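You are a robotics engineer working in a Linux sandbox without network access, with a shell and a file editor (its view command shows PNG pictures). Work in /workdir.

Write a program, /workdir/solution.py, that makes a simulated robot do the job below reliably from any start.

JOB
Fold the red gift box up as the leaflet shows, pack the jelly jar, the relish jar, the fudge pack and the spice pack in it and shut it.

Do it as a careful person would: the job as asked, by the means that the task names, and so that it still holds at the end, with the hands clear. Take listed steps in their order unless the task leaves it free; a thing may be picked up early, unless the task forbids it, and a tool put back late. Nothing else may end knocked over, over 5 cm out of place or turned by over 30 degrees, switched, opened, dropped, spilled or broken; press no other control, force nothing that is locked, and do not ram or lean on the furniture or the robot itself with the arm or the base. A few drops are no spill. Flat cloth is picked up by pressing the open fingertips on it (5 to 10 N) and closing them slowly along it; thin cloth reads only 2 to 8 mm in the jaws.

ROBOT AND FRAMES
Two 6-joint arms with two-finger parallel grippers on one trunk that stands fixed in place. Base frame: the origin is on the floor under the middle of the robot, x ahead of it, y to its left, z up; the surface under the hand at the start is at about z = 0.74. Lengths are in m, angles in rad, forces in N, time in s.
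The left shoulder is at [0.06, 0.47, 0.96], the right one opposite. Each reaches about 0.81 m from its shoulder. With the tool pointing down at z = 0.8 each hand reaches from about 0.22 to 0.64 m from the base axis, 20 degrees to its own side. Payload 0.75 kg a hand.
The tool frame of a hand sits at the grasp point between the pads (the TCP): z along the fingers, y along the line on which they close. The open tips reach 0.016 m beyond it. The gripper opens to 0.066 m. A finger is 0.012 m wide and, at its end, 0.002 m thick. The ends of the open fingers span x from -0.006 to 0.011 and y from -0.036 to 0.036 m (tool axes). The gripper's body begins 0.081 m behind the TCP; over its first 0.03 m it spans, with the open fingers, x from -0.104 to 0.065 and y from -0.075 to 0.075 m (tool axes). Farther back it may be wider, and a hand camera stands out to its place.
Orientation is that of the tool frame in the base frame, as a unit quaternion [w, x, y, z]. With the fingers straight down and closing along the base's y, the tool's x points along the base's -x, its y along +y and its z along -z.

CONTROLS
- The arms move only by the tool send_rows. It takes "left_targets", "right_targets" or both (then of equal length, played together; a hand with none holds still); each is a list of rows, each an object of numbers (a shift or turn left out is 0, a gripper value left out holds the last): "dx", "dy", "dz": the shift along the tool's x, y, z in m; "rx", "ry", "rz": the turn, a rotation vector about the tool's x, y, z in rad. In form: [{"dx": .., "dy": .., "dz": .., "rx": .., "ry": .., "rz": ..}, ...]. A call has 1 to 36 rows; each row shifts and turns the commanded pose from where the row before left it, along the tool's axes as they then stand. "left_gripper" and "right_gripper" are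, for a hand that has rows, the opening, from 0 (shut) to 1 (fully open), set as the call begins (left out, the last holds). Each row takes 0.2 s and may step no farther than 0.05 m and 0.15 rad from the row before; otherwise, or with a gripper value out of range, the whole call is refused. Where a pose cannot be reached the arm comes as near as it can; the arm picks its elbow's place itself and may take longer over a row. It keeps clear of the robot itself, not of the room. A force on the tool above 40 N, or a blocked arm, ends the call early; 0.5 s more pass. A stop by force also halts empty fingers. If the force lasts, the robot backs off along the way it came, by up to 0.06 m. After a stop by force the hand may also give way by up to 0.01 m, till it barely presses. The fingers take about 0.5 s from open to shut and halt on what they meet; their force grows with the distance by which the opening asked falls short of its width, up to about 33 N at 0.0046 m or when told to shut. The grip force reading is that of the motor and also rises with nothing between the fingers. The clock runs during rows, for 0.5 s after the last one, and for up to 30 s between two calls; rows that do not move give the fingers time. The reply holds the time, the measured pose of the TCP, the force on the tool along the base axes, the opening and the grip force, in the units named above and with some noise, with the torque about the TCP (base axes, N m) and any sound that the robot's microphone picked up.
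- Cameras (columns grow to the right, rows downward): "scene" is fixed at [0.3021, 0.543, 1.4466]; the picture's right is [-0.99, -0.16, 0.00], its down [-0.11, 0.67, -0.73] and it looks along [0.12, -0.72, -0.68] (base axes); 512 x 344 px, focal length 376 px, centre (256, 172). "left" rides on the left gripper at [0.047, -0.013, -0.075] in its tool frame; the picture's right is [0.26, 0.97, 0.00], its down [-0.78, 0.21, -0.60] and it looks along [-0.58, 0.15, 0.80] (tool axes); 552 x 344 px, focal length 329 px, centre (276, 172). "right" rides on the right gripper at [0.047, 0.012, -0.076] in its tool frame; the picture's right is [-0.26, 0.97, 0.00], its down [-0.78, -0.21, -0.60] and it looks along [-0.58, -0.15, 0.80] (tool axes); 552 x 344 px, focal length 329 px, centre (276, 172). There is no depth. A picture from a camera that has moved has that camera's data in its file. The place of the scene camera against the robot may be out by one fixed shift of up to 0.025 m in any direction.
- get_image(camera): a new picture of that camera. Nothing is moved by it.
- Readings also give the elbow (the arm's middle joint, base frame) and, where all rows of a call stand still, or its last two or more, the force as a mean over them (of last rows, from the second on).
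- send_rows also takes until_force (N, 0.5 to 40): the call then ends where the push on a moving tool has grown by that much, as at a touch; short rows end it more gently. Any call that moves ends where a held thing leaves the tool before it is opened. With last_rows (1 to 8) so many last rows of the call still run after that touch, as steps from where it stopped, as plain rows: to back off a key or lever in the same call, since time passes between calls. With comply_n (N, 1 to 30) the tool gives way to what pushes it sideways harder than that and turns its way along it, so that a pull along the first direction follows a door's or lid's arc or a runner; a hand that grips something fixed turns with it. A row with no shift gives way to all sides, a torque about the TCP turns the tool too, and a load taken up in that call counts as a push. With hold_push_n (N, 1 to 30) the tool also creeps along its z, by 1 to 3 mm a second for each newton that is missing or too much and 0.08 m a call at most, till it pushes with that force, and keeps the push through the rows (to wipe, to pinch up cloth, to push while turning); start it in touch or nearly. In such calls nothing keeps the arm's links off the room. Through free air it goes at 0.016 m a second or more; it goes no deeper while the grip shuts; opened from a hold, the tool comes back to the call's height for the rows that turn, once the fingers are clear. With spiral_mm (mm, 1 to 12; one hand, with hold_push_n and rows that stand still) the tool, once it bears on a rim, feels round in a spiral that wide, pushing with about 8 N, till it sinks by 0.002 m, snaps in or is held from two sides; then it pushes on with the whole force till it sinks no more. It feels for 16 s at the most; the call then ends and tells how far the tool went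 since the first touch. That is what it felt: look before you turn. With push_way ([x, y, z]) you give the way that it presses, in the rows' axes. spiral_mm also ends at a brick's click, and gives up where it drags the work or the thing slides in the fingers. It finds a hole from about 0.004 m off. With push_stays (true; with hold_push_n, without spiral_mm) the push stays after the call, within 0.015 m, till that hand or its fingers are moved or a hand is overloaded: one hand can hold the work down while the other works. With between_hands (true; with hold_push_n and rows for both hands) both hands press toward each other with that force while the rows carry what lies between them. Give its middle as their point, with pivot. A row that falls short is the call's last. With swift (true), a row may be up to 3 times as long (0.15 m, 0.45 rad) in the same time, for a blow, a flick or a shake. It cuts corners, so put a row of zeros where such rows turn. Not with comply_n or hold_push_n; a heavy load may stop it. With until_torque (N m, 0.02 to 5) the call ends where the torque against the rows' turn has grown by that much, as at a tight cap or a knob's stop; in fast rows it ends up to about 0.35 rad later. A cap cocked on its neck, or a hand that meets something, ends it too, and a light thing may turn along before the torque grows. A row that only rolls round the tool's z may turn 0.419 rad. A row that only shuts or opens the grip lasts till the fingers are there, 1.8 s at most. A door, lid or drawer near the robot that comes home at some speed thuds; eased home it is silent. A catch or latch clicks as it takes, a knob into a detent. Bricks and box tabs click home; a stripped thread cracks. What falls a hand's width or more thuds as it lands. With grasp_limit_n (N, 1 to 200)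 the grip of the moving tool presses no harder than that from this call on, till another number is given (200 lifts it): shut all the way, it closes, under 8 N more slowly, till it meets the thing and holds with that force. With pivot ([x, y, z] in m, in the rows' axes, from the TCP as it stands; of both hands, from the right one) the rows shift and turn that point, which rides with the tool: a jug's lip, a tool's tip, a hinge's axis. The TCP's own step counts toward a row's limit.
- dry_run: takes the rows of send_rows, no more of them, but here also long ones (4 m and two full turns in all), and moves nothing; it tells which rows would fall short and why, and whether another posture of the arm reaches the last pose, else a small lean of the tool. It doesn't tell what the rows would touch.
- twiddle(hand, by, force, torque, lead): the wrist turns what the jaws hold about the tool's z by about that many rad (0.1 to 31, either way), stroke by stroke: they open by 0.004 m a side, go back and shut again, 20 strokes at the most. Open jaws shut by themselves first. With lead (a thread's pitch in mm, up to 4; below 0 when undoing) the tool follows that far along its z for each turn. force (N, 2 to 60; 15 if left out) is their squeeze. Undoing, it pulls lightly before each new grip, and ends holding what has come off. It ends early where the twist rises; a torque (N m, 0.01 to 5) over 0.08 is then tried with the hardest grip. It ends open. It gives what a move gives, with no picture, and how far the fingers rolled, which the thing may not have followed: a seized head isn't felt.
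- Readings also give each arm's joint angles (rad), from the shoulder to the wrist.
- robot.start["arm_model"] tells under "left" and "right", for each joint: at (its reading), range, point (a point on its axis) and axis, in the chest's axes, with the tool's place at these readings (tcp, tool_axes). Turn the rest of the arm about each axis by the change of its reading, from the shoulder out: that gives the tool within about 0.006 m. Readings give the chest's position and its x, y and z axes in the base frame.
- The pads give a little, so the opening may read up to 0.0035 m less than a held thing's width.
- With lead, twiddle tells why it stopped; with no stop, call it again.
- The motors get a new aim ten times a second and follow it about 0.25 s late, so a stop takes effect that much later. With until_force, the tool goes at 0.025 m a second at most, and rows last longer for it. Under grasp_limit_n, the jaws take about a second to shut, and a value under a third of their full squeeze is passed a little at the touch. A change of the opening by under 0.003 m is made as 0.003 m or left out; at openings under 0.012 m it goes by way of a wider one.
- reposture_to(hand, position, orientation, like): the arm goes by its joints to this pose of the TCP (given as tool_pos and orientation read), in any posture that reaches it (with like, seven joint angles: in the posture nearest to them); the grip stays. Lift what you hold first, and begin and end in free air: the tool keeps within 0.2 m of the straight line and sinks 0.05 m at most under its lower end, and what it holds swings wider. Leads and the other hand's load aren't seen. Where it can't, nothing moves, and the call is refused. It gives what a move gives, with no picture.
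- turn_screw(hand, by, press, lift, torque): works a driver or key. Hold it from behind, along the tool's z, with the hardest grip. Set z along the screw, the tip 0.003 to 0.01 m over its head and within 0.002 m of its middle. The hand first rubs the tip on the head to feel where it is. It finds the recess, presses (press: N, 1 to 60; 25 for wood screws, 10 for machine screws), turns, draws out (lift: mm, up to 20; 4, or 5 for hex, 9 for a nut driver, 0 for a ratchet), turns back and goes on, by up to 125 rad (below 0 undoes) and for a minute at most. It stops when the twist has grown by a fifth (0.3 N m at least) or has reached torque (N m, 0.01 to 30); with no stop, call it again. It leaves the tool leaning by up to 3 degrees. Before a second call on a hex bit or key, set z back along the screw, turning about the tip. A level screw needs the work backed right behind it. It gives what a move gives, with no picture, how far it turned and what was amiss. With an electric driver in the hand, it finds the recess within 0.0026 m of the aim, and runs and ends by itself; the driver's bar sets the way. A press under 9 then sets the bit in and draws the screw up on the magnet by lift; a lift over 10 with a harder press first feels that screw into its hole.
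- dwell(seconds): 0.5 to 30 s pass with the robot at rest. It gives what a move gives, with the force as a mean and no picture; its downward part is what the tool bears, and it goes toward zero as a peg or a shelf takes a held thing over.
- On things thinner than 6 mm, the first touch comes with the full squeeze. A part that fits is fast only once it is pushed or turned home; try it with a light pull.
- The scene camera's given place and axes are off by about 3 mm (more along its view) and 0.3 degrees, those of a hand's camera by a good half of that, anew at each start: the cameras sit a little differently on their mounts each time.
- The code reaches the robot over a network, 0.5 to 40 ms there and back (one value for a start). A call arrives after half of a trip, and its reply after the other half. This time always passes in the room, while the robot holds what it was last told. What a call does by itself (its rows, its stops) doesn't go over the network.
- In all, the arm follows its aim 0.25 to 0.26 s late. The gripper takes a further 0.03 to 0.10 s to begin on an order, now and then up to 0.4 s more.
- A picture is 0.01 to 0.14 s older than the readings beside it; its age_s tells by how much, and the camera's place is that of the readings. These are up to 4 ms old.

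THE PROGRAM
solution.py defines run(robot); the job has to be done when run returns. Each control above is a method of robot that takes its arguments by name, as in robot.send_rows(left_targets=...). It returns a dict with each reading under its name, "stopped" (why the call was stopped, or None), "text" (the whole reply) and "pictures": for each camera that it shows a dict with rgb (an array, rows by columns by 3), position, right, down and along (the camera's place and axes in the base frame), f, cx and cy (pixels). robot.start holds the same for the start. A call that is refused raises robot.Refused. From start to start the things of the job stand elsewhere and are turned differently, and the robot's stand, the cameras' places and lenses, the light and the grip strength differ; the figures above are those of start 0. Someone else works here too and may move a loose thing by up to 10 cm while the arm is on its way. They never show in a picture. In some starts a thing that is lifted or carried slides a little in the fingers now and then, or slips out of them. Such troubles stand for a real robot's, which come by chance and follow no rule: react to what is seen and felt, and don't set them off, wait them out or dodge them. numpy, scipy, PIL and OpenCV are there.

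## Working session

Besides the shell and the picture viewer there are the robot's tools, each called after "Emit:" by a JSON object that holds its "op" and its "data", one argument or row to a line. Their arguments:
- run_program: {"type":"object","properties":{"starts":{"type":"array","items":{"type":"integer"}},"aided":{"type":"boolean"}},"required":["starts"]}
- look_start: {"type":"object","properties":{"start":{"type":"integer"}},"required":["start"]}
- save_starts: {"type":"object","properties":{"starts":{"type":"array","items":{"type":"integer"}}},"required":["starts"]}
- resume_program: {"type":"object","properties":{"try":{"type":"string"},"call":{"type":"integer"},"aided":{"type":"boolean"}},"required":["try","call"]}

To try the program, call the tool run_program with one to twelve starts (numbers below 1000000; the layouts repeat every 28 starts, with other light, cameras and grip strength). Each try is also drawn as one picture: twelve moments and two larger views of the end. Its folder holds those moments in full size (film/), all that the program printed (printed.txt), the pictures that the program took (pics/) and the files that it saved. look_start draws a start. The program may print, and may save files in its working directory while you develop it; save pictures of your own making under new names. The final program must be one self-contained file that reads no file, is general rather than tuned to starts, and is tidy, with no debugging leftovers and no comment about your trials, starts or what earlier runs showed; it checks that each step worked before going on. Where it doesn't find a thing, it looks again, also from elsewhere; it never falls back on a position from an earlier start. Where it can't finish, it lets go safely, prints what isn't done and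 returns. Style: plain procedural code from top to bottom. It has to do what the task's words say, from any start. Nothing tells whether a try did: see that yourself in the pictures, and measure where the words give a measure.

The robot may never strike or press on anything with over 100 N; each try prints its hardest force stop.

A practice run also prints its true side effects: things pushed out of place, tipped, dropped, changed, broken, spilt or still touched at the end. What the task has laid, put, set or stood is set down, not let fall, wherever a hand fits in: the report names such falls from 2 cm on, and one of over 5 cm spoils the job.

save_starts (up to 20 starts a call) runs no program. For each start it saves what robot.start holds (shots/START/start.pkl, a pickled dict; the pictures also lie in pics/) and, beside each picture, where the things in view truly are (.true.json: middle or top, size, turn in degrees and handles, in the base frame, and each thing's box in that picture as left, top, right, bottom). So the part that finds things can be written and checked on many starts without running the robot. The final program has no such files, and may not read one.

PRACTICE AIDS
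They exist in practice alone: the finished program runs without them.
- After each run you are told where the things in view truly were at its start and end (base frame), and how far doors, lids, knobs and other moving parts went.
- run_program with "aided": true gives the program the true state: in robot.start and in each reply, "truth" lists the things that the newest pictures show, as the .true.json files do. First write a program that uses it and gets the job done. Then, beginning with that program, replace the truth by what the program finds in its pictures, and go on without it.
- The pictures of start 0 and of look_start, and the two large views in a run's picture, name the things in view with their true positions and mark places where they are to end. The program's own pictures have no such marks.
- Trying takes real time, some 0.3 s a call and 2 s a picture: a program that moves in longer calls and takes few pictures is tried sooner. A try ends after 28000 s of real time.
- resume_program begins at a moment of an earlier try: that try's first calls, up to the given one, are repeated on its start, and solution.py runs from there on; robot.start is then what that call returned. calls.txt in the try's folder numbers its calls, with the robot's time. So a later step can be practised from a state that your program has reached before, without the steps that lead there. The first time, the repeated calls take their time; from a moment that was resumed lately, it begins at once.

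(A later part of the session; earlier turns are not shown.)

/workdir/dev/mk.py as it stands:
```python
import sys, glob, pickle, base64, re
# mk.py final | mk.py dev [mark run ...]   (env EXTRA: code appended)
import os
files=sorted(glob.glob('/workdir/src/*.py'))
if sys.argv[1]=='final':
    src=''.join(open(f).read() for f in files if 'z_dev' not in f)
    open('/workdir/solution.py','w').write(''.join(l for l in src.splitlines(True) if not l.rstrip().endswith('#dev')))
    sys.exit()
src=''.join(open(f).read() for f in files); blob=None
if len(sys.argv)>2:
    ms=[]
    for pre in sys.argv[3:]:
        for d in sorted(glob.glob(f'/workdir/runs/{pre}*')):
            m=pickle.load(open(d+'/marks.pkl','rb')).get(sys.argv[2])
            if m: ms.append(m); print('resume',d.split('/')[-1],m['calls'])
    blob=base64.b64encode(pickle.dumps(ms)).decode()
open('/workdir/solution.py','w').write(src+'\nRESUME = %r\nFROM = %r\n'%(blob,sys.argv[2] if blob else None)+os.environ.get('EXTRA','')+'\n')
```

```bash
cd /workdir; cat src/d_fold.py
```

```text
# ---------------------------------------------------------------- basic moves

FLAT_PLACE, WORK_PLACE = np.array([0.28, 0.0, TABLE]), np.array([0.42, 0.0, TABLE])
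SETTING = 12


def travel(robot, poses, gaps=None, height=0.10):
    """Takes one hand or both up, across and down to their poses, touching nothing."""
    def clear(pose):
        return raised(pose, max(0, TABLE + height - pose[0][2]))
    low = {hand: through(hand, [clear(arm[hand]['goal'])], 0.025) for hand in poses if arm[hand]['goal'][0][2] < TABLE + height - 0.005}
    if low:
        drive(robot, low)
    if not drive(robot, {hand: swing(hand, clear(pose)) + line(clear(pose), pose, 0.025) + [pose] for hand, pose in poses.items()}, gaps):
        raise Stuck('a hand met something on its way')
    for hand in poses:
        anchor(hand)


def go_home(robot, hand, height=0.14):
    travel(robot, {hand: rest_pose(hand)}, {hand: FULL_GAP}, height)


def let_go(robot, hand, distance, opening=0.04):
    """Eases off, opens the fingers and draws back along them."""
    pose = arm[hand]['goal']
    move(robot, hand, [pose] * 2)
    move(robot, hand, [pose, pose, drawn_back(pose, distance)], opening, grasp_limit_n=200)
    anchor(hand)


def press(robot, poses, gaps=None, height=0.10, force=16):
    """Sets the fingertips of one hand or both on the card and presses down."""
    travel(robot, {hand: raised(pose, 0.01) for hand, pose in poses.items()}, gaps, height)
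    paths = {hand: line(raised(pose, 0.01), pose, 0.005) + [pose] * 3 for hand, pose in poses.items()}
    drive(robot, paths, None, {hand: [DOWN * force * share for share in (0, 0, 0.4, 0.8, 1)] for hand in poses})
    for _ in range(3):
        lacks = {hand: force + 5 - arm[hand]['reading']['wrist_force'][2] for hand in poses}
        paths = {hand: [arm[hand]['goal']] * 3 for hand in poses if abs(lacks[hand]) > 6}
        if not paths:
            break
        drive(robot, paths, None, {hand: arm[hand]['push'] + DOWN * 0.7 * lacks[hand] for hand in paths})


def bearing(hand, point):
    """Direction in degrees and distance of a point, or of many, from the hand's shoulder."""
    away = (point - forward(hand, arm[hand]['q'])[2][0])[..., :2]
    return np.degrees(np.arctan2(away[..., 1], away[..., 0])), np.linalg.norm(away, axis=-1)


def fingertips_on(hand, point):
    """The pose with the shut fingertips at a point, leaning away from the shoulder the more the farther off it is."""
    heading, distance = bearing(hand, point)
    return at_tip(point, yawed(heading) @ lean(hand, np.interp(distance, [0.42, 0.7], [5, 33]), 0))


def box_way(hand, vector):
    return box['axes'] @ (np.array(vector) * [1, SIDE[hand], 1])


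def box_yaw():
    return np.degrees(turn_between(np.eye(3), box['axes'])[2])


def on_blank(hand):
    """The pose that presses on the flat back wall or, where that is too far off, on the side flap."""
    point = box['origin'] + box_way(hand, [0.11, 0.095, CARD])
    return fingertips_on(hand, point if bearing(hand, point)[1] < 0.65 else box['origin'] + box_way(hand, [0.04, 0.19, CARD]))


def on_side_flap(hand):
    """The pose with both open fingertips on the hand's flat side flap."""
    return in_box(hand, (0.0, 0.185, CARD), lean(hand, 0, 22, 90))


def drag(robot, place, flat):
    """Slides the box square to a place under the pressed fingertips of both hands."""
    start, yaw = box['origin'], box_yaw()
    count = int(np.ceil(max(np.linalg.norm(place - start) / 0.012, abs(yaw) / 3, 3)))
    paths, pushes = {}, {}
    for hand in HANDS:
        p, R = arm[hand]['goal']
        tip, paths[hand] = p + R @ TIP, []
        for share in np.arange(1, count + 1) / count:
            point = start + (place - start) * share + yawed(-share * yaw) @ (tip - start)
            paths[hand].append(fingertips_on(hand, point) if flat else at_tip(point, yawed(-share * yaw) @ R))
        pushes[hand] = arm[hand]['push'] + 5 * (point - tip) / max(np.linalg.norm(point - tip), 0.02)
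    if drive(robot, paths, None, pushes):
        box.update(origin=place, axes=np.eye(3))
    drive(robot, {hand: through(hand, [arm[hand]['goal']] * 2 + [raised(arm[hand]['goal'], 0.02)], 0.01) for hand in HANDS})


def square_up(robot, place, flat):
    """Brings the box, flat or with its back wall up, to a place where both hands can work on it."""
    for _ in range(6):
        if np.linalg.norm(box['origin'] - place) < 0.012 and abs(box_yaw()) < 4:
            return
        aimed_at = box['origin']
        press(robot, {hand: on_blank(hand) if flat else on_side_flap(hand) for hand in HANDS}, dict.fromkeys(HANDS, 0 if flat else FULL_GAP), force=14)
        if measure([take_view(robot, 'scene')], ()) > 0.3 and np.linalg.norm(box['origin'] - aimed_at) < 0.012:
            drag(robot, place, flat)
        find_box(robot)
        say('  dragged')  #dev
    raise Stuck('the box does not slide to its place')


def arc(hinge, way, radius, angle):
    """A point of a flap that lay flat from its hinge in a direction (u, w), now folded up by an angle."""
    return np.array([*(np.array(hinge) + np.array(way) * radius * cos(angle)), CARD / 2 + radius * sin(angle)])


def prise(robot, hand, hinge, way, length, R, angle, force):
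    """Lifts a flat flap by pressing a fingertip against its edge, while the other hand holds the box."""
    def tip(radius, a):
        return in_box(hand, arc(hinge, way, radius, a) - [0, 0, CARD / 2], R, FULL_GAP / 2)

    def inward(a):
        return box_way(hand, arc(hinge, way, 0, a) - arc(hinge, way, 1, a))
    holder = OTHER[hand]
    hold, weight = [arm[holder]['goal']], arm[holder]['push']
    travel(robot, {hand: raised(tip(length + 0.008, 0), 0.012)}, {hand: FULL_GAP}, 0.07)
    look(robot, [hand])
    move(robot, hand, [tip(length + 0.008, 0)] * 2, step=0.006, push=DOWN * 4)
    drive(robot, {hand: through(hand, [tip(length, 0)] * 3, 0.003), holder: hold}, None,
          {hand: DOWN * 7 + (force + 2) * inward(0), holder: weight - 0.7 * force * inward(0)})
    say('  butt', hand, 0.033)  #dev
    angles = np.linspace(4, angle, int(angle / 6) + 1)
    pushes = [force * np.interp(a, [30, 70], [1, 0]) * inward(a) for a in angles]
    drive(robot, {hand: [tip(length - np.interp(a, [50, 85], [0, 0.008]), a) for a in angles], holder: hold}, None,
          {hand: pushes, holder: [weight - 0.7 * push * [1, 1, 0] for push in pushes]})
    snap(robot, hand); say('  up', hand, 0.033)  #dev
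    away = [tip(length + 0.004, angle * 0.65), tip(length + 0.022, angle * 0.45)]
    drive(robot, {hand: through(hand, away, 0.012), holder: hold}, None, {holder: weight})
    anchor(hand)


def pinch(robot, hand, pose):
    """Moves in and shuts the fingers on a panel. True if it is between them."""
    move(robot, hand, [pose], step=0.015)
    move(robot, hand, [pose] * 3, 0, grasp_limit_n=200)
    say('  pinch', hand)  #dev
    return 0.0008 < gap(hand) < 0.006


def take_hold(robot, hand, grip, distance, opening, height):
    """Pinches a standing panel at the pose that a function gives, coming from a distance along the fingers."""
    for _ in range(3):
        travel(robot, {hand: drawn_back(grip(), distance)}, {hand: opening}, height)
        if pinch(robot, hand, grip()):
            return
        let_go(robot, hand, distance, opening)
        look(robot, [hand], 'front', 'back')
    raise Stuck(f'the {hand} hand gets no hold of the box')


# ---------------------------------------------------------------- the front and back walls

def ear_grip(hand, wall, ear, inset=0.022, ahead=0.0):
    """The pose that holds the hand's back ear with the creases at these angles and the box so far ahead."""
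    side, name = SIDE[hand], hand + ' back ear'
    R, shift = placements(box['origin'] + [ahead, 0, 0], box['axes'], {'back': wall, name: ear})[name][:2]
    return at_tip(R @ [0.105, side * (0.095 + inset), CARD / 2] + shift, R @ axes_from([-sin(33), -side * cos(33), 0], [0, 0, side]))


def take_back_ear(robot, hand):
    """Lifts an ear of the flat back wall and pinches it."""
    other, name = OTHER[hand], hand + ' back ear'
    press(robot, {other: in_box(other, (0.085, 0.085, CARD), lean(other, 10, 20))}, {other: 0}, force=18)
    for _ in range(5):
        if box['angles'][name] < 35:
            prise(robot, hand, (0.09, 0.095), (0, 1), 0.0595, lean(hand, 0, 14), 100, 10)
            box['angles'][name] = 48
        before = ear_grip(hand, 0, 48, 0.075)
        drive(robot, {hand: swing(hand, raised(before, 0.03)) + line(raised(before, 0.03), before, 0.015)}, {hand: 0.034})
        anchor(hand)
        if look(robot, [hand], name)[name] >= 35:
            move(robot, hand, [ear_grip(hand, 0, 48, 0.035)], step=0.012)
            move(robot, hand, [ear_grip(hand, 0, 48, 0.03), ear_grip(hand, 0, 48)], 0.016, step=0.005)
            if pinch(robot, hand, arm[hand]['goal']):
                go_home(robot, other, 0.1)
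                return
            let_go(robot, hand, 0.06)
    raise Stuck('the back wall cannot be lifted')


def fold_back_wall(robot, hand):
    """Bends the back wall past upright by its ear, so that it springs back to upright. The box slides ahead meanwhile."""
    take_back_ear(robot, hand)
    walls, ears, aheads, over = [0, 30, 60, 90, 120, 150], [48, 43, 28, 6, -16, -33], [0, 0, 0.01, 0.04, 0.08, 0.08], 146
    moving(lambda s: {'back': over * s})  #dev
    move(robot, hand, [raised(ear_grip(hand, a, np.interp(a, walls, ears), ahead=np.interp(a, walls, aheads)), 0.002) for a in np.linspace(0, over, 26)[1:]])
    box['origin'] = box['origin'] + [0.08, 0, 0]
    wait(robot, SETTING)
    snap(robot, 'scene'); say('  held', hand)  #dev
    moving(lambda s: {'back': over + (88 - over) * s})  #dev
    move(robot, hand, [raised(ear_grip(hand, a, np.interp(a, walls, ears)), 0.002) for a in np.linspace(over, 88, 10)[1:]])
    box['angles'].update({'back': 79, hand + ' back ear': 6})
    let_go(robot, hand, 0.06)
    if find_box(robot, 'back')['back'] < 60:
        raise Stuck('the back wall does not stay up')


def lift_front(robot, hand):
    """Lifts the front wall's edge far enough for a finger to get under it."""
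    other = OTHER[hand]
    press(robot, {other: in_box(other, (-0.005, 0.025, CARD), lean(other, 5, 40, 200))}, {other: 0}, 0.13, 17)
    for w in (0.03, 0.02, 0.04, 0.03, 0.05, 0.02):
        prise(robot, hand, (-0.064, w), (-1, 0), 0.065, yawed(-5 * SIDE[hand]) @ lean(hand, 14, 0, -90), 55, 9)
        box['angles']['front'] = 12
        if look(robot, [hand], 'front')['front'] > 13:
            return
    raise Stuck('the front wall cannot be lifted')


def bend_front(robot, hand):
    """Bends the lifted front wall past upright, so that it springs back to upright."""
    other, over = OTHER[hand], 146
    press(robot, {other: on_side_flap(other)}, {other: FULL_GAP}, 0.12, 19)
    poses, angles = [], np.r_[4, 4, np.linspace(10, over, 20)]
    for a, radius in zip(angles, np.r_[0.074, 0.064, np.interp(angles[2:], [10, 90], [0.058, 0.053])]):
        s = np.clip((a - 40) / 100, 0, 1)
        point = arc((-0.064, 0.03 - 0.035 * s), (-1, 0), radius, a)
        poses.append(in_box(hand, point, lean(hand, 14 + 10 * s, 0, -83 + 12 * s), 0.022))
    move(robot, hand, poses[:1], 0.044, step=0.012)
    moving(lambda s: dict(box['angles'], front=max(26, 15 + (over - 15) * s)))  #dev
    move(robot, hand, poses)
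    wait(robot, SETTING)
    snap(robot, hand); say('  over', hand, 0.022)  #dev
    box['angles']['front'] = 83
    move(robot, hand, poses[:10:-2] + [raised(poses[10], 0.04)])
    anchor(hand)


def fold_front_wall(robot, hand):
    for _ in range(3):
        if box['angles']['front'] < 13:
            lift_front(robot, hand)
        bend_front(robot, hand)
        if find_box(robot, 'front')['front'] > 68:
            return
    raise Stuck('the front wall does not stay up')


# ---------------------------------------------------------------- the ears

def front_grip(hand):
    R, shift = box_panels(front=85)['front'][:2]
    return at_tip(R @ [-0.102, SIDE[hand] * 0.047, CARD / 2] + shift, R @ axes_from([cos(30), -SIDE[hand] * sin(30), 0], [0, 0, -SIDE[hand]]))


def hold_front(robot, hand):
    """Pinches the front wall from above and presses it down, which holds the box for the other hand."""
    take_hold(robot, hand, lambda: front_grip(hand), 0.05, 0.04, 0.13)
    move(robot, hand, [arm[hand]['goal']] * 3, push=DOWN * 10)


def sweep(robot, hand, poses, approach, height):
    """Pushes a flap round with the shut fingers, holds it until the crease has set and draws back."""
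    travel(robot, {hand: approach}, {hand: 0}, height)
    move(robot, hand, poses[:1], step=0.02)
    move(robot, hand, poses)
    wait(robot, SETTING)
    snap(robot, 'scene'); say('  over', hand)  #dev
    back = poses[::-2][:4]
    move(robot, hand, back + [drawn_back(back[-1], 0.06)])


def fold_ear(robot, hand, end):
    way, poses = 1 if end == 'back' else -1, []
    hinge = way * (0.064 + 0.026 * cos(box['angles'][end]))
    for a in np.linspace(-25, 143, 17):
        point = (hinge - way * 0.047 * sin(a), 0.095 + 0.047 * cos(a), 0.027)
        if end == 'back':
            poses.append(in_box(hand, point, lean(hand, np.interp(a, [40, 110], [5, 14]), 51, np.interp(a, [30, 120], [190, 165]))))
        else:
            poses.append(in_box(hand, point, lean(hand, 0, 22, -80)))
    box['angles'][f'{hand} {end} ear'] = 90
    sweep(robot, hand, poses, drawn_back(poses[0], 0.05), 0.13)


def fold_ears(robot, hand):
    """Folds in both ears on the hand's side, while the other hand holds the box."""
    hold_front(robot, OTHER[hand])
    look(robot, [hand])
    ends = ['back', 'front']
    for _ in range(3):
        for end in ends:
            fold_ear(robot, hand, end)
        travel(robot, {hand: in_box(hand, (-0.01, 0.17, 0.13), lean(hand, 0, 10, 90))}, {hand: FULL_GAP}, 0.13)
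        angles = look(robot, [hand], hand + ' back ear', hand + ' front ear')
        ends = [end for end in ('back', 'front') if angles[f'{hand} {end} ear'] < 55]
        if not ends:
            return
    raise Stuck(f'the {hand} ears do not stay in')


# ---------------------------------------------------------------- the side walls

def back_grip(hand, angle):
    R, shift = box_panels(back=angle)['back'][:2]
    return at_tip(R @ [0.141, SIDE[hand] * 0.068, CARD / 2] + shift, R @ axes_from([-sin(18), -SIDE[hand] * cos(18), 0], [0, 0, -SIDE[hand]]))


def hold_back(robot, hand):
    """Pinches the lid's lower corner from the side, presses it down and sets the back wall upright."""
    take_hold(robot, hand, lambda: back_grip(hand, box['angles']['back']), 0.10, 0.05, 0.13)
    move(robot, hand, [arm[hand]['goal']] * 2 + [back_grip(hand, a) for a in np.linspace(box['angles']['back'], 90, 4)], push=DOWN * 9)
    box['angles']['back'] = 90


def astride(hand, w, z, tilt, opening=FULL_GAP):
    """The pose with the fingers closing across the side wall and the outer fingertip at (w, z)."""
    ahead = np.interp(tilt, [30, 50], [14, 4])
    return in_box(hand, (-0.026, w, z), turn([0, np.radians(-ahead), 0]) @ lean(hand, 0, tilt), opening / 2)


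def lift_side(robot, hand):
    """Lifts the side flap's edge far enough for a finger to get under it."""
    for u in (-0.04, -0.03, -0.045, -0.035, -0.04):
        prise(robot, hand, (u, 0.1667), (0, 1), 0.0668, lean(hand, 0, 14), 60, 9)
        box['angles'].update({hand + ' top': 3, hand + ' inner': 7})
        look(robot, [hand], hand + ' inner')
        if face(hand + ' inner', box_panels())[:, 2].max() > TABLE + 0.011:
            return
    raise Stuck(f'the {hand} side flap cannot be lifted')


def push_outer(robot, hand):
    """Slides the lower finger under the lifted flap and pushes the outer wall upright, from where it springs half back."""
    def under(radius, angle, tilt):
        return astride(hand, 0.0998 + radius * cos(angle), radius * sin(angle), tilt)
    travel(robot, {hand: astride(hand, 0.262, 0.006, 55)}, {hand: FULL_GAP}, 0.06)
    move(robot, hand, [astride(hand, 0.21, 0.005, 55), under(0.085, 4, 55)], step=0.012)
    move(robot, hand, [under(*point) for point in ((0.07, 11, 55), (0.056, 26, 55), (0.052, 45, 48), (0.05, 68, 38), (0.048, 87, 30))],
         step=0.01, push=box_way(hand, [0, -2, 0]))
    wait(robot, SETTING / 2)
    snap(robot, 'scene'); say('  up', hand, 0.033)  #dev
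    move(robot, hand, [under(0.05, 68, 38), under(0.055, 38, 52), astride(hand, 0.20, 0.022, 55), astride(hand, 0.245, 0.022, 55)], step=0.015)
    anchor(hand)
    box['angles'].update({hand + ' outer': 30, hand + ' top': 0, hand + ' inner': 5})


def raise_side(robot, hand):
    for _ in range(3):
        lift_side(robot, hand)
        push_outer(robot, hand)
        if look(robot, [hand], hand + ' outer', hand + ' inner')[hand + ' outer'] > 15:
            return
    raise Stuck(f'the {hand} side wall cannot be raised')


def roll_side(robot, hand):
    """Folds the inner wall over with the upper finger while the lower one takes the outer wall, and slides both down
    until the tabs click home. The finger strokes toward the free edge as it folds, which draws the narrow top of the
    wall over too. The hand keeps its hold of the wall."""
    def over(outer, inner, radius, tilt, opening):
        top = outer + 0.3 * (inner - outer)
        w = 0.0983 + 0.0649 * cos(outer) + 0.0068 * cos(top) + radius * cos(inner) + CARD / 2 * sin(inner)
        z = CARD / 2 + 0.0649 * sin(outer) + 0.0068 * sin(top) + radius * sin(inner) - CARD / 2 * cos(inner)
        return astride(hand, w + opening * cos(tilt), z - opening * sin(tilt), tilt, opening)
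    nudging = box_way(hand, [0, -1, 0])
    move(robot, hand, [over(22, 34, 0.075, 46, FULL_GAP)], FULL_GAP, 0.015)
    for stage in ([(26, 38, 0.056, 46), (42, 58, 0.056, 45), (60, 80, 0.055, 42), (72, 98, 0.049, 38)],
                  [(80, 118, 0.042, 35), (85, 138, 0.039, 35)], [(87, 160, 0.042, 32), (88, 182, 0.046, 30)]):
        move(robot, hand, [over(*point, FULL_GAP) for point in stage], step=0.008, push=nudging)
        snap(robot, 'scene'); say('  over', hand, -0.033)  #dev
    for inner, radius, tilt, opening in ((202, 0.049, 20, 0.054), (225, 0.052, 8, 0.042), (248, 0.053, 0, 0.026)):
        free = move(robot, hand, [over(88, inner, radius, tilt, opening)], opening, step=0.008, push=nudging)
        snap(robot, 'scene'); say('  down %d' % inner, hand, -opening / 2)  #dev
        if not free or arm[hand]['reading']['wrist_force'][2] > 22:
            raise Stuck(f'the {hand} inner wall is caught on its way down')
    wide, high, low = (astride(hand, 0.0953 + opening / 2, z, 0, opening) for z, opening in ((0.013, 0.026), (0.014, 0.009), (0.005, 0.009)))
    sounds.clear()
    for squeeze in (5, 8, 12, 12):
        move(robot, hand, [wide] * 4, 0.026, push=DOWN * 5)
        move(robot, hand, [high] * 4, 0, grasp_limit_n=200)
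        say('  pinched', hand)  #dev
        move(robot, hand, [high] * 3, 0, grasp_limit_n=squeeze)
        move(robot, hand, [low] * 3, step=0.003, push=DOWN * 2 * squeeze)
        move(robot, hand, [low] * 3, 0, push=DOWN * 10, grasp_limit_n=200)
        snap(robot, hand); say('  slid', hand)  #dev
        if 'click' in sounds:
            box['angles'].update({hand + ' outer': 90, hand + ' top': 80, hand + ' inner': 100}, back=91)
            return
    raise Stuck(f'the tabs of the {hand} wall do not click home')


def fold_tray(robot):
    """Steps 2 to 5 of the leaflet."""
    find_box(robot)
    square_up(robot, FLAT_PLACE, True)
    fold_back_wall(robot, 'left')
    mark('back')  #dev
    square_up(robot, WORK_PLACE, False)
    mark('work')  #dev
    fold_front_wall(robot, 'right')
    mark('front')  #dev
    fold_ears(robot, 'left')
    let_go(robot, 'right', 0.06)
    find_box(robot)
    mark('lears')  #dev
    fold_ears(robot, 'right')
    mark('rears')  #dev
    raise_side(robot, 'right')
    mark('router')  #dev
    let_go(robot, 'left', 0.06)
    go_home(robot, 'left')
    look(robot, HANDS, 'back')
    hold_back(robot, 'left')
    look(robot, ['right'])
    mark('held')  #dev
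    roll_side(robot, 'right')
    mark('right')  #dev
    let_go(robot, 'left', 0.11)
    go_home(robot, 'left')
    look(robot, ['left'])
    raise_side(robot, 'left')
    mark('louter')  #dev
    roll_side(robot, 'left')
    for hand in HANDS:
        let_go(robot, hand, 0.085)
    box['angles']['front'] = 89
    angles = find_box(robot, 'left outer', 'right outer')
    if min(angles['left outer'], angles['right outer']) < 80:
        raise Stuck('a side wall has come open again')
```

```bash
cd /workdir; cat src/e_items.py src/f_lid.py
```

```text
# ---------------------------------------------------------------- handling the jars and packs

PAD = np.array([0.0038, 0, 0.008])
SLOTS = {'jelly jar': (0.031, 0.031), 'relish jar': (0.031, -0.031), 'fudge pack': (-0.027, 0.03), 'spice pack': (-0.027, -0.03)}


def hand_for(name):
    return min(HANDS, key=lambda hand: bearing(hand, items[name]['place'])[1] - 0.08 * SIDE[hand] * np.sign(SLOTS[name][1]))


def item_grip(name, place, heading, tilt, back):
    """The pose that holds a thing standing at a place. The tool leans along the heading; its back is turned by `back`."""
    R = yawed(heading) @ lean('left', tilt, 0, back)
    return place + [0, 0, 0.022 if 'jar' in name else 0.013] - R @ PAD, R


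def eyeing(grip):
    """The pose from which the hand's camera has the thing of this grip in full view."""
    return raised(shifted(grip, grip[1] @ [0.025, 0, -0.06]), 0.012)


def opening_for(name):
    return min(FULL_GAP, SIZES[name][1] + 0.022)


def box_points(placed):
    return np.vstack([EDGES[name][:, :3] @ placed[name][0].T + placed[name][1] for name in PANELS])


def obstacles(name):
    """Points on all that a hand with this thing must keep clear of."""
    card = box_points(box_panels())
    points = [table['leaflet'], card[card[:, 2] > TABLE + 0.02]]
    for other, item in items.items():
        if other != name:
            top = grid(np.array([0, 0, SIZES[other][2]]), 0.036, 0.006)
            points.append(item['place'] + top[outside(other, top, item['yaw']) < 0.002])
    return np.vstack(points)


def clearance(pose, opening, points):
    """Roughly how far the fingers and the gripper's body are from the nearest of some points."""
    x, y, z = ((points - pose[0]) @ pose[1]).T
    back = TIP[2] - z
    parts = ([-back, back - 0.1, np.abs(x - 0.002) - 0.007 - 0.33 * back, np.abs(y) - opening / 2 - 0.002 - np.minimum(0.4 * back, 0.026)],
             [0.09 - back, np.abs(x) - 0.036, np.abs(y) - 0.078],
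             [0.09 - back, back - 0.12, np.abs(x - 0.048) - 0.018, np.abs(y) - 0.028],
             [0.112 - back, back - 0.17, np.abs(x + 0.07) - 0.04, np.abs(y) - 0.025])
    return min(np.max(part, 0).min() for part in parts)


def grip_merit(hand, name, place, heading, tilt, back, points):
    """The room round a grip, up to what is enough; None if it is out of reach."""
    pose = item_grip(name, place, heading, tilt, back)
    for q in (posture(hand, other) for other in (raised(pose, 0.08), raised(eyeing(pose), 0.02), drawn_back(pose, -0.01))):
        if q is None or q[5] < 0.25 or abs(q[6]) > 2.85:
            return None
    return min([0.015] + [clearance(other, opening_for(name), points) for other in (pose, raised(pose, 0.04), raised(pose, 0.08), eyeing(pose))])


def best_grip(hand, name, place, yaw, tilts, back):
    """(merit, heading, tilt) of the best grip of a thing at a place; None if there is none. With no yaw, any heading will do."""
    points, straight, found = obstacles(name), bearing(hand, place)[0] + SIDE[hand] * 25, []
    if yaw is None:
        headings = [straight + SIDE[hand] * more for more in (0, 20, -20, 40, -40, 60, 80)]
    else:
        headings = [straight + (yaw - straight + 90) % 180 - 90 + more for more in ((0, 180) if back else (0, 12, -12))]
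    for tilt in tilts:
        for heading in headings:
            merit = grip_merit(hand, name, place, heading, tilt, back, points)
            if merit is not None:
                found.append((merit - 0.0002 * len(found), heading, tilt))
                if merit > 0.012:
                    return found[-1]
    return max(found, default=None)


def grip_in_place(hand, name, tilts, back):
    return best_grip(hand, name, items[name]['place'], None if 'jar' in name else items[name]['yaw'], tilts, back)


def seek_item(robot, name):
    """Finds a thing that is not where it was thought to be, looking from one place after another."""
    views = []
    for place in LOOKOUTS:
        views += views_from(robot, [place]) + [take_view(robot, 'scene')]
        found = locate(views, name, np.array([0.48, 0, TABLE]), 0.55)
        say('  sought %s %s' % (name, found and found['place']))  #dev
        if found:
            items[name] = found
            return
    raise Stuck(f'the {name} is not to be found')


def see_item(robot, hand, name, around, span=0.035):
    return locate([take_view(robot, hand)], name, around, span)


def wide_of_box(hand, pose):
    """The pose, moved out so far that the hand can pass the lid and its wings if they stand."""
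    return shifted(pose, [-0.01, SIDE[hand] * max(0, 0.27 - SIDE[hand] * pose[0][1]) * (box['angles']['back'] > 45), 0])


def reach_over(robot, hand, pose, opening):
    """Takes the empty hand to a pose over the table."""
    if arm[OTHER[hand]]['goal'][0][0] > 0.45:
        go_back(robot, OTHER[hand])
    travel(robot, {hand: wide_of_box(hand, raised(pose, 0.02))}, {hand: opening}, 0.10)
    move(robot, hand, [pose] * 2)


def go_back(robot, hand):
    travel(robot, {hand: wide_of_box(hand, raised(arm[hand]['goal'], 0.01))})
    go_home(robot, hand, 0.11)


def holds(hand, name):
    return abs(gap(hand) - SIZES[name][1]) < 0.012


def pick(robot, hand, name, heading, tilt, back):
    """Looks at the thing from close above and takes it. True if it is in the hand; else its place is found anew."""
    item = items[name]
    above = eyeing(item_grip(name, item['place'], heading, tilt, back))
    reach_over(robot, hand, above, opening_for(name))
    seen = see_item(robot, hand, name, item['place'])
    if seen:
        items[name], twist = seen, 0 if 'jar' in name else (seen['yaw'] - item['yaw'] + 90) % 180 - 90
        if np.linalg.norm(seen['place'] - item['place']) > 0.015 or abs(twist) > 12:
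            return False
        grip = item_grip(name, seen['place'], heading + twist, tilt, back)
        move(robot, hand, [raised(grip, 0.04), grip, grip], step=0.012)
        if true_pose(hand)[0][2] < grip[0][2] + 0.008:
            move(robot, hand, [grip] * 5, 0, grasp_limit_n=18)
            say('  took ' + name, hand)  #dev
            if holds(hand, name):
                return True
        move(robot, hand, [grip] * 2 + [above], FULL_GAP, grasp_limit_n=200)
    go_back(robot, hand)
    seek_item(robot, name)
    return False


def carry(robot, hand, name, poses):
    return drive(robot, {hand: poses}, carrying=True) and holds(hand, name)


def set_down(robot, hand, name, pose, height):
    """Lowers the held thing until it stands, lets it go and rises. True if it was held to the last."""
    move(robot, hand, [raised(pose, 0.012)], step=0.015)
    move(robot, hand, [pose, pose], step=0.004)
    say('  down', hand)  #dev
    pose, held = arm[hand]['goal'], holds(hand, name)
    move(robot, hand, [pose] * 3, SIZES[name][1] + 0.008, grasp_limit_n=200)
    move(robot, hand, [raised(pose, height)], step=0.015)
    anchor(hand)
    return held


def recover(robot, hand, name):
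    """After a carry that was stopped: puts down what is still held, and finds the thing again."""
    if holds(hand, name):
        p, R = arm[hand]['goal']
        set_down(robot, hand, name, (np.array([p[0], p[1], TABLE + 0.03]), R), 0.09)
    move(robot, hand, [arm[hand]['goal']], FULL_GAP, grasp_limit_n=200)
    go_back(robot, hand)
    seek_item(robot, name)


def draw_nearer(robot, hand, name):
    """Slides a thing that can't be gripped where it lies nearer, under the pressed fingertips."""
    top = items[name]['place'] + [0, 0, SIZES[name][2]]
    pull = 0.06 * unit([0.3, SIDE[hand] * table[hand][0], top[2]] - top)
    reach_over(robot, hand, raised(fingertips_on(hand, top), 0.04), 0)
    move(robot, hand, [fingertips_on(hand, top)] * 3, step=0.008, push=DOWN * 4)
    move(robot, hand, [fingertips_on(hand, top + pull)] * 2, step=0.008, push=DOWN * 5)
    move(robot, hand, [raised(arm[hand]['goal'], 0.07)], FULL_GAP, 0.015)
    say('  drew ' + name, hand)  #dev
    go_back(robot, hand)
    seek_item(robot, name)


def shift_item(robot, hand, name, spot):
    """Stands a thing on another spot of the table, or at least gets nearer to doing so."""
    for tilt in (5, 12, 19, 26, 33):
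        start, end = grip_in_place(hand, name, [tilt], 0), best_grip(hand, name, spot, None, [tilt], 0)
        if start and end and (min(start[0], end[0]) > 0.003 or tilt == 33):
            break
    else:
        draw_nearer(robot, hand, name)
        return
    if not pick(robot, hand, name, start[1], tilt, 0):
        return
    lifted, pose = raised(arm[hand]['goal'], 0.05), item_grip(name, spot, end[1], tilt, 0)
    if not carry(robot, hand, name, through(hand, [lifted, wide_of_box(hand, lifted), raised(pose, 0.05)], 0.025)):
        recover(robot, hand, name)
        return
    set_down(robot, hand, name, pose, 0.045)
    move(robot, hand, [eyeing(pose)] * 2)
    items[name] = see_item(robot, hand, name, spot) or dict(place=spot, yaw=end[1])


def room_from_work(name, spots):
    """How far a thing at each of these spots is from where the blank and the hands will sweep the table, and from behind the box."""
    x, w = spots[:, 0], np.abs(spots[:, 1])
    swept = np.vstack([box_points(placements(box['origin'] + (FLAT_PLACE - box['origin']) * share, yawed((1 - share) * box_yaw()), {}))
                       for share in np.linspace(0, 1, 9)])
    rooms = [np.maximum(x - (0.565 if 'jar' in name else 0.545), w - 0.305), np.maximum(x - 0.46, w - 0.40), w - 0.16,
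             cKDTree(swept).query(spots)[0] - 0.005]
    return np.min(rooms, 0) - (0.025 if 'jar' in name else 0.035)


def parking_spot(hand, name):
    """A spot out of the way that is on the table, within reach and clear of the leaflet and the other things."""
    spots = grid(np.array([0.55, SIDE[hand] * 0.32, TABLE]), 0.13, 0.005).reshape(-1, 3)
    w, distance, (used, edge) = np.abs(spots[:, 1]), bearing(hand, spots)[1], table[hand]
    rooms = [room_from_work(name, spots), 2 * (edge - 0.025 - w), 0.66 - distance, cKDTree(table['leaflet']).query(spots)[0] - 0.05]
    rooms += [np.linalg.norm(spots - item['place'], axis=1) - 0.068 for other, item in items.items() if other != name]
    merit = np.minimum(np.min(rooms, 0), 0.008) - 0.02 * np.maximum(w - used, 0) - 0.01 * distance
    return spots[merit.argmax()]


def clear_table(robot):
    """Stands the jars and packs out of the way of the folding."""
    for _ in range(14):
        in_the_way = [name for name in items if room_from_work(name, items[name]['place'][None])[0] < -0.006]
        if not in_the_way:
            return
        name = max(in_the_way, key=lambda name: items[name]['place'][0])
        hand = hand_for(name)
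        shift_item(robot, hand, name, parking_spot(hand, name))
    raise Stuck('the things cannot be put out of the way')


def in_the_box(place):
    return (np.abs(box['axes'].T @ (place - box['origin']))[:2] < [0.058, 0.085]).all()


def put_in(robot, hand, name, tilt):
    """Carries the held thing round to its slot in the box and sets it down there."""
    slot = box['origin'] + box['axes'] @ [*SLOTS[name], CARD]
    pose = item_grip(name, slot, box_yaw() + SIDE[hand] * 4 * ('jar' in name), tilt, 180)
    above, lifted = raised(pose, 0.08), raised(arm[hand]['goal'], 0.05)
    aside = np.array([0.40, SIDE[hand] * 0.26, lifted[0][2]]), lifted[1]
    beside = shifted(above, box_way(hand, [-0.02, 0.15, 0]))
    if not (carry(robot, hand, name, through(hand, [lifted, wide_of_box(hand, lifted), aside], 0.025)) and carry(robot, hand, name, swing(hand, beside) + [beside])):
        recover(robot, hand, name)
        return
    expected = slot + beside[0] - pose[0] + true_pose(hand)[0] - beside[0]
    held = see_item(robot, hand, name, expected, 0.02)
    if held:
        pose = shifted(pose, box['axes'][:, 0] * (box['axes'][:, 0] @ (expected - held['place'])))
    say('  in hand %s' % (held and np.round((held['place'] - expected) * 1000, 1),))  #dev
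    if not carry(robot, hand, name, through(hand, [shifted(raised(pose, 0.08), box_way(hand, [-0.01, 0, 0])), raised(pose, 0.08)], 0.025)):
        recover(robot, hand, name)
        return
    placed = set_down(robot, hand, name, pose, 0.08)
    seen = see_item(robot, hand, name, slot)
    move(robot, hand, [beside])
    if seen or placed:
        items[name] = seen or dict(place=slot, yaw=box_yaw())
    else:
        seek_item(robot, name)


def pack(robot, name):
    """Packs one thing. The hand holds it with the camera ahead, so that the hand's back clears the lid."""
    tilt = 28 if 'jar' in name else 4
    for _ in range(7):
        if in_the_box(items[name]['place']):
            return
        hand = hand_for(name)
        grip = grip_in_place(hand, name, [tilt], 180)
        if not grip or grip[0] < 0.002:
            shift_item(robot, hand, name, np.array([0.42, SIDE[hand] * 0.225, TABLE]))
        elif pick(robot, hand, name, grip[1], tilt, 180):
            put_in(robot, hand, name, tilt)
    if not in_the_box(items[name]['place']):
        raise Stuck(f'the {name} cannot be packed')


def pack_all(robot):
    for name in SIZES:
        pack(robot, name)
        find_box(robot)
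        mark(name)  #dev


# ---------------------------------------------------------------- the lid

def tuck_grip(hand, lid, tuck):
    R, shift = box_panels(lid=lid, tuck=tuck)['tuck'][:2]
    return at_tip(R @ [0.296, SIDE[hand] * 0.063, CARD / 2] + shift, R @ axes_from([-cos(65), -SIDE[hand] * sin(65), 0], [0, 0, SIDE[hand]]))


def hold_tuck(robot, hand):
    """Pinches the flat tuck flap, which holds the lid for the other hand."""
    take_hold(robot, hand, lambda: tuck_grip(hand, 0, 0), 0.06, 0.05, 0.2)


def fold_wing(robot, hand):
    """Sweeps a wing of the lid round with the shut fingers, far enough for it to stay square."""
    name = hand + ' wing'
    for _ in range(3):
        poses = [in_box(hand, (0.064 - 0.045 * sin(a), 0.087 + 0.045 * cos(a), 0.135), lean(hand, np.interp(a, [40, 110], [0, 30]), 60, 90))
                 for a in np.linspace(-30, 148, 17)]
        box['angles'][name] = 88
        sweep(robot, hand, poses, shifted(poses[0], box_way(hand, [0, 0.06, 0.03])), 0.15)
        go_home(robot, hand, 0.15)
        if look(robot, [hand], name)[name] > 72:
            return
    raise Stuck(f'the {hand} wing does not stay in')


def hold_wall(robot, hand):
    """Presses both fingertips on a side wall's top from outside."""
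    press(robot, {hand: in_box(hand, (-0.02, 0.097, 0.068), lean(hand, 0, 40, -90))}, {hand: 0.05}, 0.12, 14)


def crease_tuck(robot, hand):
    """Bends the pinched tuck flap square to the lid and lets it go."""
    moving(lambda s: dict(box['angles'], lid=-8 * s, tuck=98 * s))  #dev
    move(robot, hand, [tuck_grip(hand, -8 * s, 98 * s) for s in np.linspace(0, 1, 16)[1:]])
    wait(robot, SETTING / 2)
    snap(robot, 'scene'); say('  bent', hand)  #dev
    moving(lambda s: dict(box['angles'], lid=-8 + 8 * s, tuck=98 - 38 * s))  #dev
    move(robot, hand, [tuck_grip(hand, -8 + 8 * s, 98 - 38 * s) for s in np.linspace(0, 1, 6)[1:]])
    box['angles'].update(lid=0, tuck=56)
    let_go(robot, hand, 0.06)
    go_home(robot, hand, 0.2)
    if look(robot, [hand], 'tuck')['tuck'] < 30:
        raise Stuck('the tuck flap does not stay bent')


def lid_point(name, u, lid, tuck=0):
    """A point of the outer face of the lid or the tuck flap, in the box frame."""
    R, shift = placements(np.zeros(3), np.eye(3), {'back': 90, 'lid': lid, 'tuck': tuck})[name][:2]
    return R @ [u, 0, 0] + shift


def across_lid(hand, ahead, inward):
    return turn([0, np.radians(-ahead), 0]) @ lean(hand, 0, inward, -90)


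def over_corner(hand, lid, tuck, radius):
    """The pose with the near fingertip on the tuck flap, so far from its crease, and the far one on the lid or above it."""
    near = lid_point('tuck', 0.2536 + radius, lid, tuck)
    far = min((lid_point('lid', u, lid) for u in np.arange(0.17, 0.24, 0.0005)), key=lambda p: abs(np.linalg.norm(p - near) - FORK))
    ahead = max(10, np.degrees(np.arctan2(far[2] - near[2], far[0] - near[0])))
    return in_box(hand, near, across_lid(hand, ahead, np.interp(lid, [0, 55], [24, 12])), FORK / 2)


FORK = 0.055
CLOSING = [(15, 68, 0.041), (32, 82, 0.041), (46, 100, 0.041), (53, 115, 0.041), (61, 116, 0.039), (68, 111, 0.032), (74, 104, 0.025), (79, 97, 0.016)]


def tuck_in(robot, hand):
    """One finger pushes the tuck flap round and in behind the front wall, the other presses the lid down."""
    lid, tuck = np.clip(box['angles']['lid'], 0, 56), np.clip(box['angles']['tuck'], 30, 64)
    path = np.array([(lid, tuck, 0.041)] + [(max(lid, a), b, radius) for a, b, radius in CLOSING])
    travel(robot, {hand: raised(over_corner(hand, *path[0]), 0.025)}, {hand: FORK}, 0.26)
    for a, b in zip(path, path[1:]):
        moving(lambda s: dict(box['angles'], lid=a[0] + s * (b[0] - a[0]), tuck=a[1] + s * (b[1] - a[1])))  #dev
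        move(robot, hand, [over_corner(hand, *(a + (b - a) * s)) for s in (0.25, 0.5, 0.75, 1)], step=0.01)
        if b[0] > 50: snap(robot, 'scene'); say('  at %d %d' % tuple(b[:2]), hand, 0.0275)  #dev
    on_lid = [in_box(hand, lid_point('lid', 0.205, angle), across_lid(hand, ahead, 12), -FORK / 2) for angle, ahead in ((83, 0), (86, -5), (90, -5))]
    box['angles'].update(lid=90, tuck=90)
    move(robot, hand, on_lid, step=0.006)
    move(robot, hand, on_lid[-1:] * 3, push=DOWN * 4)
    snap(robot, 'scene'); say('  pressed', hand, -0.0275)  #dev
    wait(robot, SETTING / 4)
    move(robot, hand, [raised(on_lid[-1], 0.09)], step=0.012)
    go_home(robot, hand, 0.17)


def shut_lid(robot):
    """Steps 6 and 7 of the leaflet."""
    hold_tuck(robot, 'left')
    fold_wing(robot, 'right')
    let_go(robot, 'left', 0.09)
    find_box(robot)
    hold_tuck(robot, 'right')
    fold_wing(robot, 'left')
    mark('wings')  #dev
    hold_wall(robot, 'left')
    crease_tuck(robot, 'right')
    mark('creased')  #dev
    for _ in range(4):
        tuck_in(robot, 'right')
        let_go(robot, 'left', 0.06, 0.05)
        if find_box(robot, 'lid', 'tuck')['lid'] > 82 and box['angles']['tuck'] > 75:
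            return
        hold_wall(robot, 'left')
    raise Stuck('the lid does not stay shut')


# ---------------------------------------------------------------- the job

def withdraw(robot):
    """Lets go of everything and takes both hands clear."""
    for hand in HANDS:
        restart_from_reading(hand)
        if arm[hand]['goal'][0][2] < TABLE + 0.17 or gap(hand) < 0.01:
            let_go(robot, hand, 0.07, max(0.03, gap(hand) + 0.01))
        go_home(robot, hand)


def run(robot):
    steps = [('find the box, the jars and the packs', survey), ('make room on the table', clear_table), ('fold the box', fold_tray),
             ('pack the jars and the packs', pack_all), ('shut the lid', shut_lid)]
    set_up(robot)
    for done, (_, step) in enumerate(steps):
        try:
            step(robot)
            mark('step%d' % done)  #dev
        except (Stuck, robot.Refused) as trouble:
            print(f'Stopped: {trouble}. Not done: ' + '; '.join(words for words, _ in steps[done:]) + '.')
            try:
                withdraw(robot)
            except (Stuck, robot.Refused) as further:
                print(f'The hands are not quite clear: {further}.')
            return
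    print('The box is folded, packed and shut.')
```

```bash
cd /workdir; EXTRA="DEV['fix']=True" python3 dev/mk.py dev; tail -5 solution.py | cut -c1-200; python3 -c "import ast;ast.parse(open('solution.py').read())"
```

```text
        pickle.dump(DEV['log'], open('log.pkl', 'wb')); open('dev.txt', 'w').write('\n'.join(DEV['text']) + '\n')

RESUME = None
FROM = None
DEV['fix']=True
```

Emit:
{"op": "run_program", "data": {
  "starts": [0,1,2,5,6,8,10,12,16,19,24,27],
  "aided": true
}}

```text
start 0: the program ran to its end; ended at 293 s after 220 calls; force stops 1, the hardest at 40 N; side effects: none; picture: runs/044_start0/film.png
truly, at the start (base frame, m): red gift box middle [0.337, -0.051, 0.741], turned -105.0 degrees; jelly jar middle [0.534, 0.168, 0.76], turned 33.0 degrees; red gift box inside top [0.341, -0.052, 0.743], turned -105.0 degrees; relish jar middle [0.53, -0.334, 0.76], turned 94.0 degrees; fudge pack middle [0.661, 0.149, 0.75], turned -149.0 degrees; spice pack middle [0.619, -0.318, 0.75], turned 56.0 degrees; red gift box left outer wall middle [0.37, 0.076, 0.741], turned to 0.0 degrees (shut 90.0, open 0.0); red gift box left wall top middle [0.379, 0.11, 0.741], turned to 0.0 degrees (shut 90.0, open 0.0); red gift box left front ear middle [0.276, 0.093, 0.741], turned to -0.0 degrees (shut 90.0, open 0.0); red gift box left inner wall middle [0.388, 0.145, 0.741], turned to 0.0 degrees (shut 90.0, open 0.0); red gift box right back ear middle [0.397, -0.195, 0.741], turned to 0.0 degrees (shut 90.0, open 0.0); red gift box right wall top middle [0.294, -0.212, 0.741], turned to 0.0 degrees (shut 90.0, open 0.0); red gift box right outer wall middle [0.304, -0.178, 0.741], turned to 0.0 degrees (shut 90.0, open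 0.0); red gift box left back ear middle [0.46, 0.045, 0.741], turned to 0.0 degrees (shut 90.0, open 0.0); red gift box right inner wall middle [0.285, -0.246, 0.741], turned to 0.0 degrees (shut 90.0, open 0.0); red gift box front wall middle [0.244, -0.026, 0.741], turned to 0.0 degrees (shut 90.0, open 0.0)
truly, at the end (base frame, m): red gift box middle [0.423, 0.013, 0.741], turned -88.0 degrees; jelly jar middle [0.67, 0.24, 0.76], turned 27.0 degrees; red gift box inside top [0.427, 0.013, 0.743], turned -88.0 degrees; relish jar middle [0.53, -0.334, 0.76], turned 94.0 degrees; fudge pack middle [0.59, 0.24, 0.75], turned -174.0 degrees; spice pack middle [0.619, -0.318, 0.75], turned 56.0 degrees; red gift box left inner wall middle [0.415, 0.215, 0.742], turned to 0.0 degrees (shut 90.0, open 0.0); red gift box left front ear middle [0.323, 0.132, 0.742], turned to 0.8 degrees (shut 90.0, open 0.0); red gift box left wall top middle [0.416, 0.179, 0.742], turned to -0.1 degrees (shut 90.0, open 0.0); red gift box right inner wall middle [0.431, -0.189, 0.742], turned to 0.1 degrees (shut 90.0, open 0.0); red gift box right front ear middle [0.333, -0.115, 0.742], turned to 0.2 degrees (shut 90.0, open 0.0); red gift box right wall top middle [0.43, -0.154, 0.742], turned to -0.2 degrees (shut 90.0, open 0.0); red gift box left outer wall middle [0.418, 0.144, 0.742], turned to 0.1 degrees (shut 90.0, open 0.0); red gift box left lid wing middle [0.513, 0.128, 0.866], turned to 0.2 degrees (shut 90.0, open 0.0); red gift box right outer wall middle [0.428, -0.118, 0.742], turned to 0.0 degrees (shut 90.0, open 0.0); red gift box left back ear middle [0.487, 0.139, 0.772], turned to 5.0 degrees (shut 90.0, open 0.0)
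truly, parts that move: red gift box left outer wall turns from 90 (shut) to 0 (open) degrees: 0 at the start, 0 to 2.2 on the way, 0.1 at the end; red gift box left wall top turns from 90 (shut) to 0 (open) degrees: 0 at the start, -0.5 to 4.7 on the way, -0.1 at the end; red gift box left front ear turns from 90 (shut) to 0 (open) degrees: -0 at the start, -0 to 1 on the way, 0.8 at the end; red gift box left inner wall turns from 90 (shut) to 0 (open) degrees: 0 at the start, 0 to 1.2 on the way, 0 at the end; red gift box right back ear turns from 90 (shut) to 0 (open) degrees: 0 at the start, -1.2 to 0.1 on the way, -1.1 at the end; red gift box right wall top turns from 90 (shut) to 0 (open) degrees: 0 at the start, -0.5 to 0 on the way, -0.2 at the end; red gift box right outer wall turns from 90 (shut) to 0 (open) degrees: 0 at the start, 0 to 0.3 on the way, 0 at the end; red gift box left back ear turns from 90 (shut) to 0 (open) degrees: 0 at the start, -25.7 to 100.2 on the way, 5 at the end
Stopped: the front wall cannot be lifted. Not done: fold the box; pack the jars and the packs; shut the lid.

start 1: the program ran to its end; ended at 436 s after 236 calls; force stops 1, the hardest at 40 N; side effects: none; picture: runs/044_start1/film.png
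truly, at the start (base frame, m): red gift box middle [0.314, 0.014, 0.741], turned -66.0 degrees; jelly jar middle [0.642, 0.187, 0.76], turned 97.0 degrees; red gift box inside top [0.317, 0.016, 0.743], turned -66.0 degrees; relish jar middle [0.422, -0.269, 0.76], turned -130.0 degrees; fudge pack middle [0.393, 0.317, 0.75], turned -166.0 degrees; spice pack middle [0.576, -0.092, 0.75], turned -80.0 degrees; red gift box right outer wall middle [0.367, -0.106, 0.741], turned to 0.0 degrees (shut 90.0, open 0.0); red gift box right front ear middle [0.277, -0.138, 0.741], turned to -0.0 degrees (shut 90.0, open 0.0); red gift box right wall top middle [0.382, -0.138, 0.741], turned to 0.0 degrees (shut 90.0, open 0.0); red gift box right inner wall middle [0.396, -0.171, 0.741], turned to 0.0 degrees (shut 90.0, open 0.0); red gift box right back ear middle [0.451, -0.06, 0.741], turned to 0.0 degrees (shut 90.0, open 0.0); red gift box front wall middle [0.226, -0.025, 0.741], turned to 0.0 degrees (shut 90.0, open 0.0); red gift box back wall middle [0.402, 0.053, 0.741], turned to -0.0 degrees (shut 90.0, open 0.0); red gift box left back ear middle [0.35, 0.166, 0.741], turned to 0.0 degrees (shut 90.0, open 0.0); red gift box left wall top middle [0.246, 0.166, 0.741], turned to 0.0 degrees (shut 90.0, open 0.0); red gift box left outer wall middle [0.261, 0.134, 0.741], turned to 0.0 degrees (shut 90.0, open 0.0)
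truly, at the end (base frame, m): red gift box middle [0.53, 0.046, 0.742], turned -58.0 degrees; jelly jar middle [0.642, 0.187, 0.76], turned 97.0 degrees; red gift box inside top [0.533, 0.049, 0.743], turned -58.0 degrees; relish jar middle [0.633, -0.201, 0.76], turned -115.0 degrees; fudge pack middle [0.5, 0.351, 0.75], turned -170.0 degrees; spice pack middle [0.586, -0.26, 0.75], turned 176.0 degrees; red gift box left inner wall middle [0.421, 0.217, 0.742], turned to 0.1 degrees (shut 90.0, open 0.0); red gift box left wall top middle [0.44, 0.187, 0.742], turned to -0.1 degrees (shut 90.0, open 0.0); red gift box left front ear middle [0.433, 0.105, 0.781], turned to 76.4 degrees (shut 90.0, open 0.0); red gift box left outer wall middle [0.459, 0.157, 0.742], turned to 0.4 degrees (shut 90.0, open 0.0); red gift box left lid wing middle [0.56, 0.197, 0.863], turned to 0.2 degrees (shut 90.0, open 0.0); red gift box left back ear middle [0.519, 0.152, 0.78], turned to 90.4 degrees (shut 90.0, open 0.0); red gift box right front ear middle [0.532, -0.099, 0.77], turned to -0.7 degrees (shut 90.0, open 0.0); red gift box front wall middle [0.465, 0.005, 0.771], turned to 67.7 degrees (shut 90.0, open 0.0); red gift box lid middle [0.619, 0.103, 0.862], turned to -0.2 degrees (shut 90.0, open 0.0); red gift box tuck flap middle [0.645, 0.12, 0.948], turned to -0.0 degrees (shut 90.0, open 0.0)
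truly, parts that move: red gift box right outer wall turns from 90 (shut) to 0 (open) degrees: 0 at the start, 0 to 1.9 on the way, 0.3 at the end; red gift box right front ear turns from 90 (shut) to 0 (open) degrees: -0 at the start, -1.6 to 0.1 on the way, -0.7 at the end; red gift box right wall top turns from 90 (shut) to 0 (open) degrees: 0 at the start, -0.3 to 1.6 on the way, 1.1 at the end; red gift box right inner wall turns from 90 (shut) to 0 (open) degrees: 0 at the start, -0.1 to 1.6 on the way, 1.2 at the end; red gift box right back ear turns from 90 (shut) to 0 (open) degrees: 0 at the start, -1.1 to 0.1 on the way, -1 at the end; red gift box front wall turns from 90 (shut) to 0 (open) degrees: 0 at the start, 0 to 118.4 on the way, 67.7 at the end; red gift box back wall turns from 90 (shut) to 0 (open) degrees: -0 at the start, -0 to 139.9 on the way, 70.8 at the end; red gift box left back ear turns from 90 (shut) to 0 (open) degrees: 0 at the start, -26.9 to 152 on the way, 90.4 at the end
Stopped: the right hand cannot reach [ 0.71 -0.07  0.87]. Not done: fold the box; pack the jars and the packs; shut the lid.

start 2: the program ran to its end; ended at 895 s after 528 calls; force stops 1, the hardest at 40 N; side effects: none; picture: runs/044_start2/film.png
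truly, at the start (base frame, m): red gift box middle [0.343, -0.144, 0.741], turned -112.0 degrees; jelly jar middle [0.469, 0.103, 0.76], turned 49.0 degrees; red gift box inside top [0.347, -0.145, 0.743], turned -112.0 degrees; relish jar middle [0.433, -0.343, 0.76], turned -154.0 degrees; fudge pack middle [0.408, 0.25, 0.75], turned -97.0 degrees; spice pack middle [0.668, -0.338, 0.75], turned 107.0 degrees; red gift box right outer wall middle [0.295, -0.265, 0.741], turned to 0.0 degrees (shut 90.0, open 0.0); red gift box right back ear middle [0.386, -0.294, 0.741], turned to 0.0 degrees (shut 90.0, open 0.0); red gift box left front ear middle [0.301, 0.007, 0.741], turned to -0.0 degrees (shut 90.0, open 0.0); red gift box back wall middle [0.433, -0.18, 0.741], turned to -0.0 degrees (shut 90.0, open 0.0); red gift box right wall top middle [0.281, -0.299, 0.741], turned to 0.0 degrees (shut 90.0, open 0.0); red gift box right inner wall middle [0.268, -0.331, 0.741], turned to 0.0 degrees (shut 90.0, open 0.0); red gift box right front ear middle [0.209, -0.223, 0.741], turned to -0.0 degrees (shut 90.0, open 0.0); red gift box left wall top middle [0.406, 0.011, 0.741], turned to 0.0 degrees (shut 90.0, open 0.0); red gift box left outer wall middle [0.392, -0.022, 0.741], turned to 0.0 degrees (shut 90.0, open 0.0); red gift box right lid wing middle [0.481, -0.319, 0.741], turned to 0.0 degrees (shut 90.0, open 0.0)
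truly, at the end (base frame, m): red gift box left wall top middle [0.445, 0.105, 0.807], turned to 82.7 degrees (shut 90.0, open 0.0); red gift box right wall top middle [0.453, -0.085, 0.807], turned to 79.7 degrees (shut 90.0, open 0.0); red gift box left outer wall middle [0.445, 0.108, 0.774], turned to 89.6 degrees (shut 90.0, open 0.0); red gift box left inner wall middle [0.445, 0.101, 0.775], turned to 96.6 degrees (shut 90.0, open 0.0); red gift box left lid wing middle [0.446, 0.096, 0.78], turned to 91.3 degrees (shut 90.0, open 0.0); red gift box right outer wall middle [0.453, -0.089, 0.774], turned to 89.7 degrees (shut 90.0, open 0.0); red gift box right inner wall middle [0.453, -0.082, 0.776], turned to 99.6 degrees (shut 90.0, open 0.0); red gift box front wall middle [0.385, 0.007, 0.774], turned to 89.4 degrees (shut 90.0, open 0.0); red gift box lid middle [0.45, 0.01, 0.804], turned to 91.3 degrees (shut 90.0, open 0.0); red gift box back wall middle [0.512, 0.012, 0.774], turned to 90.8 degrees (shut 90.0, open 0.0)
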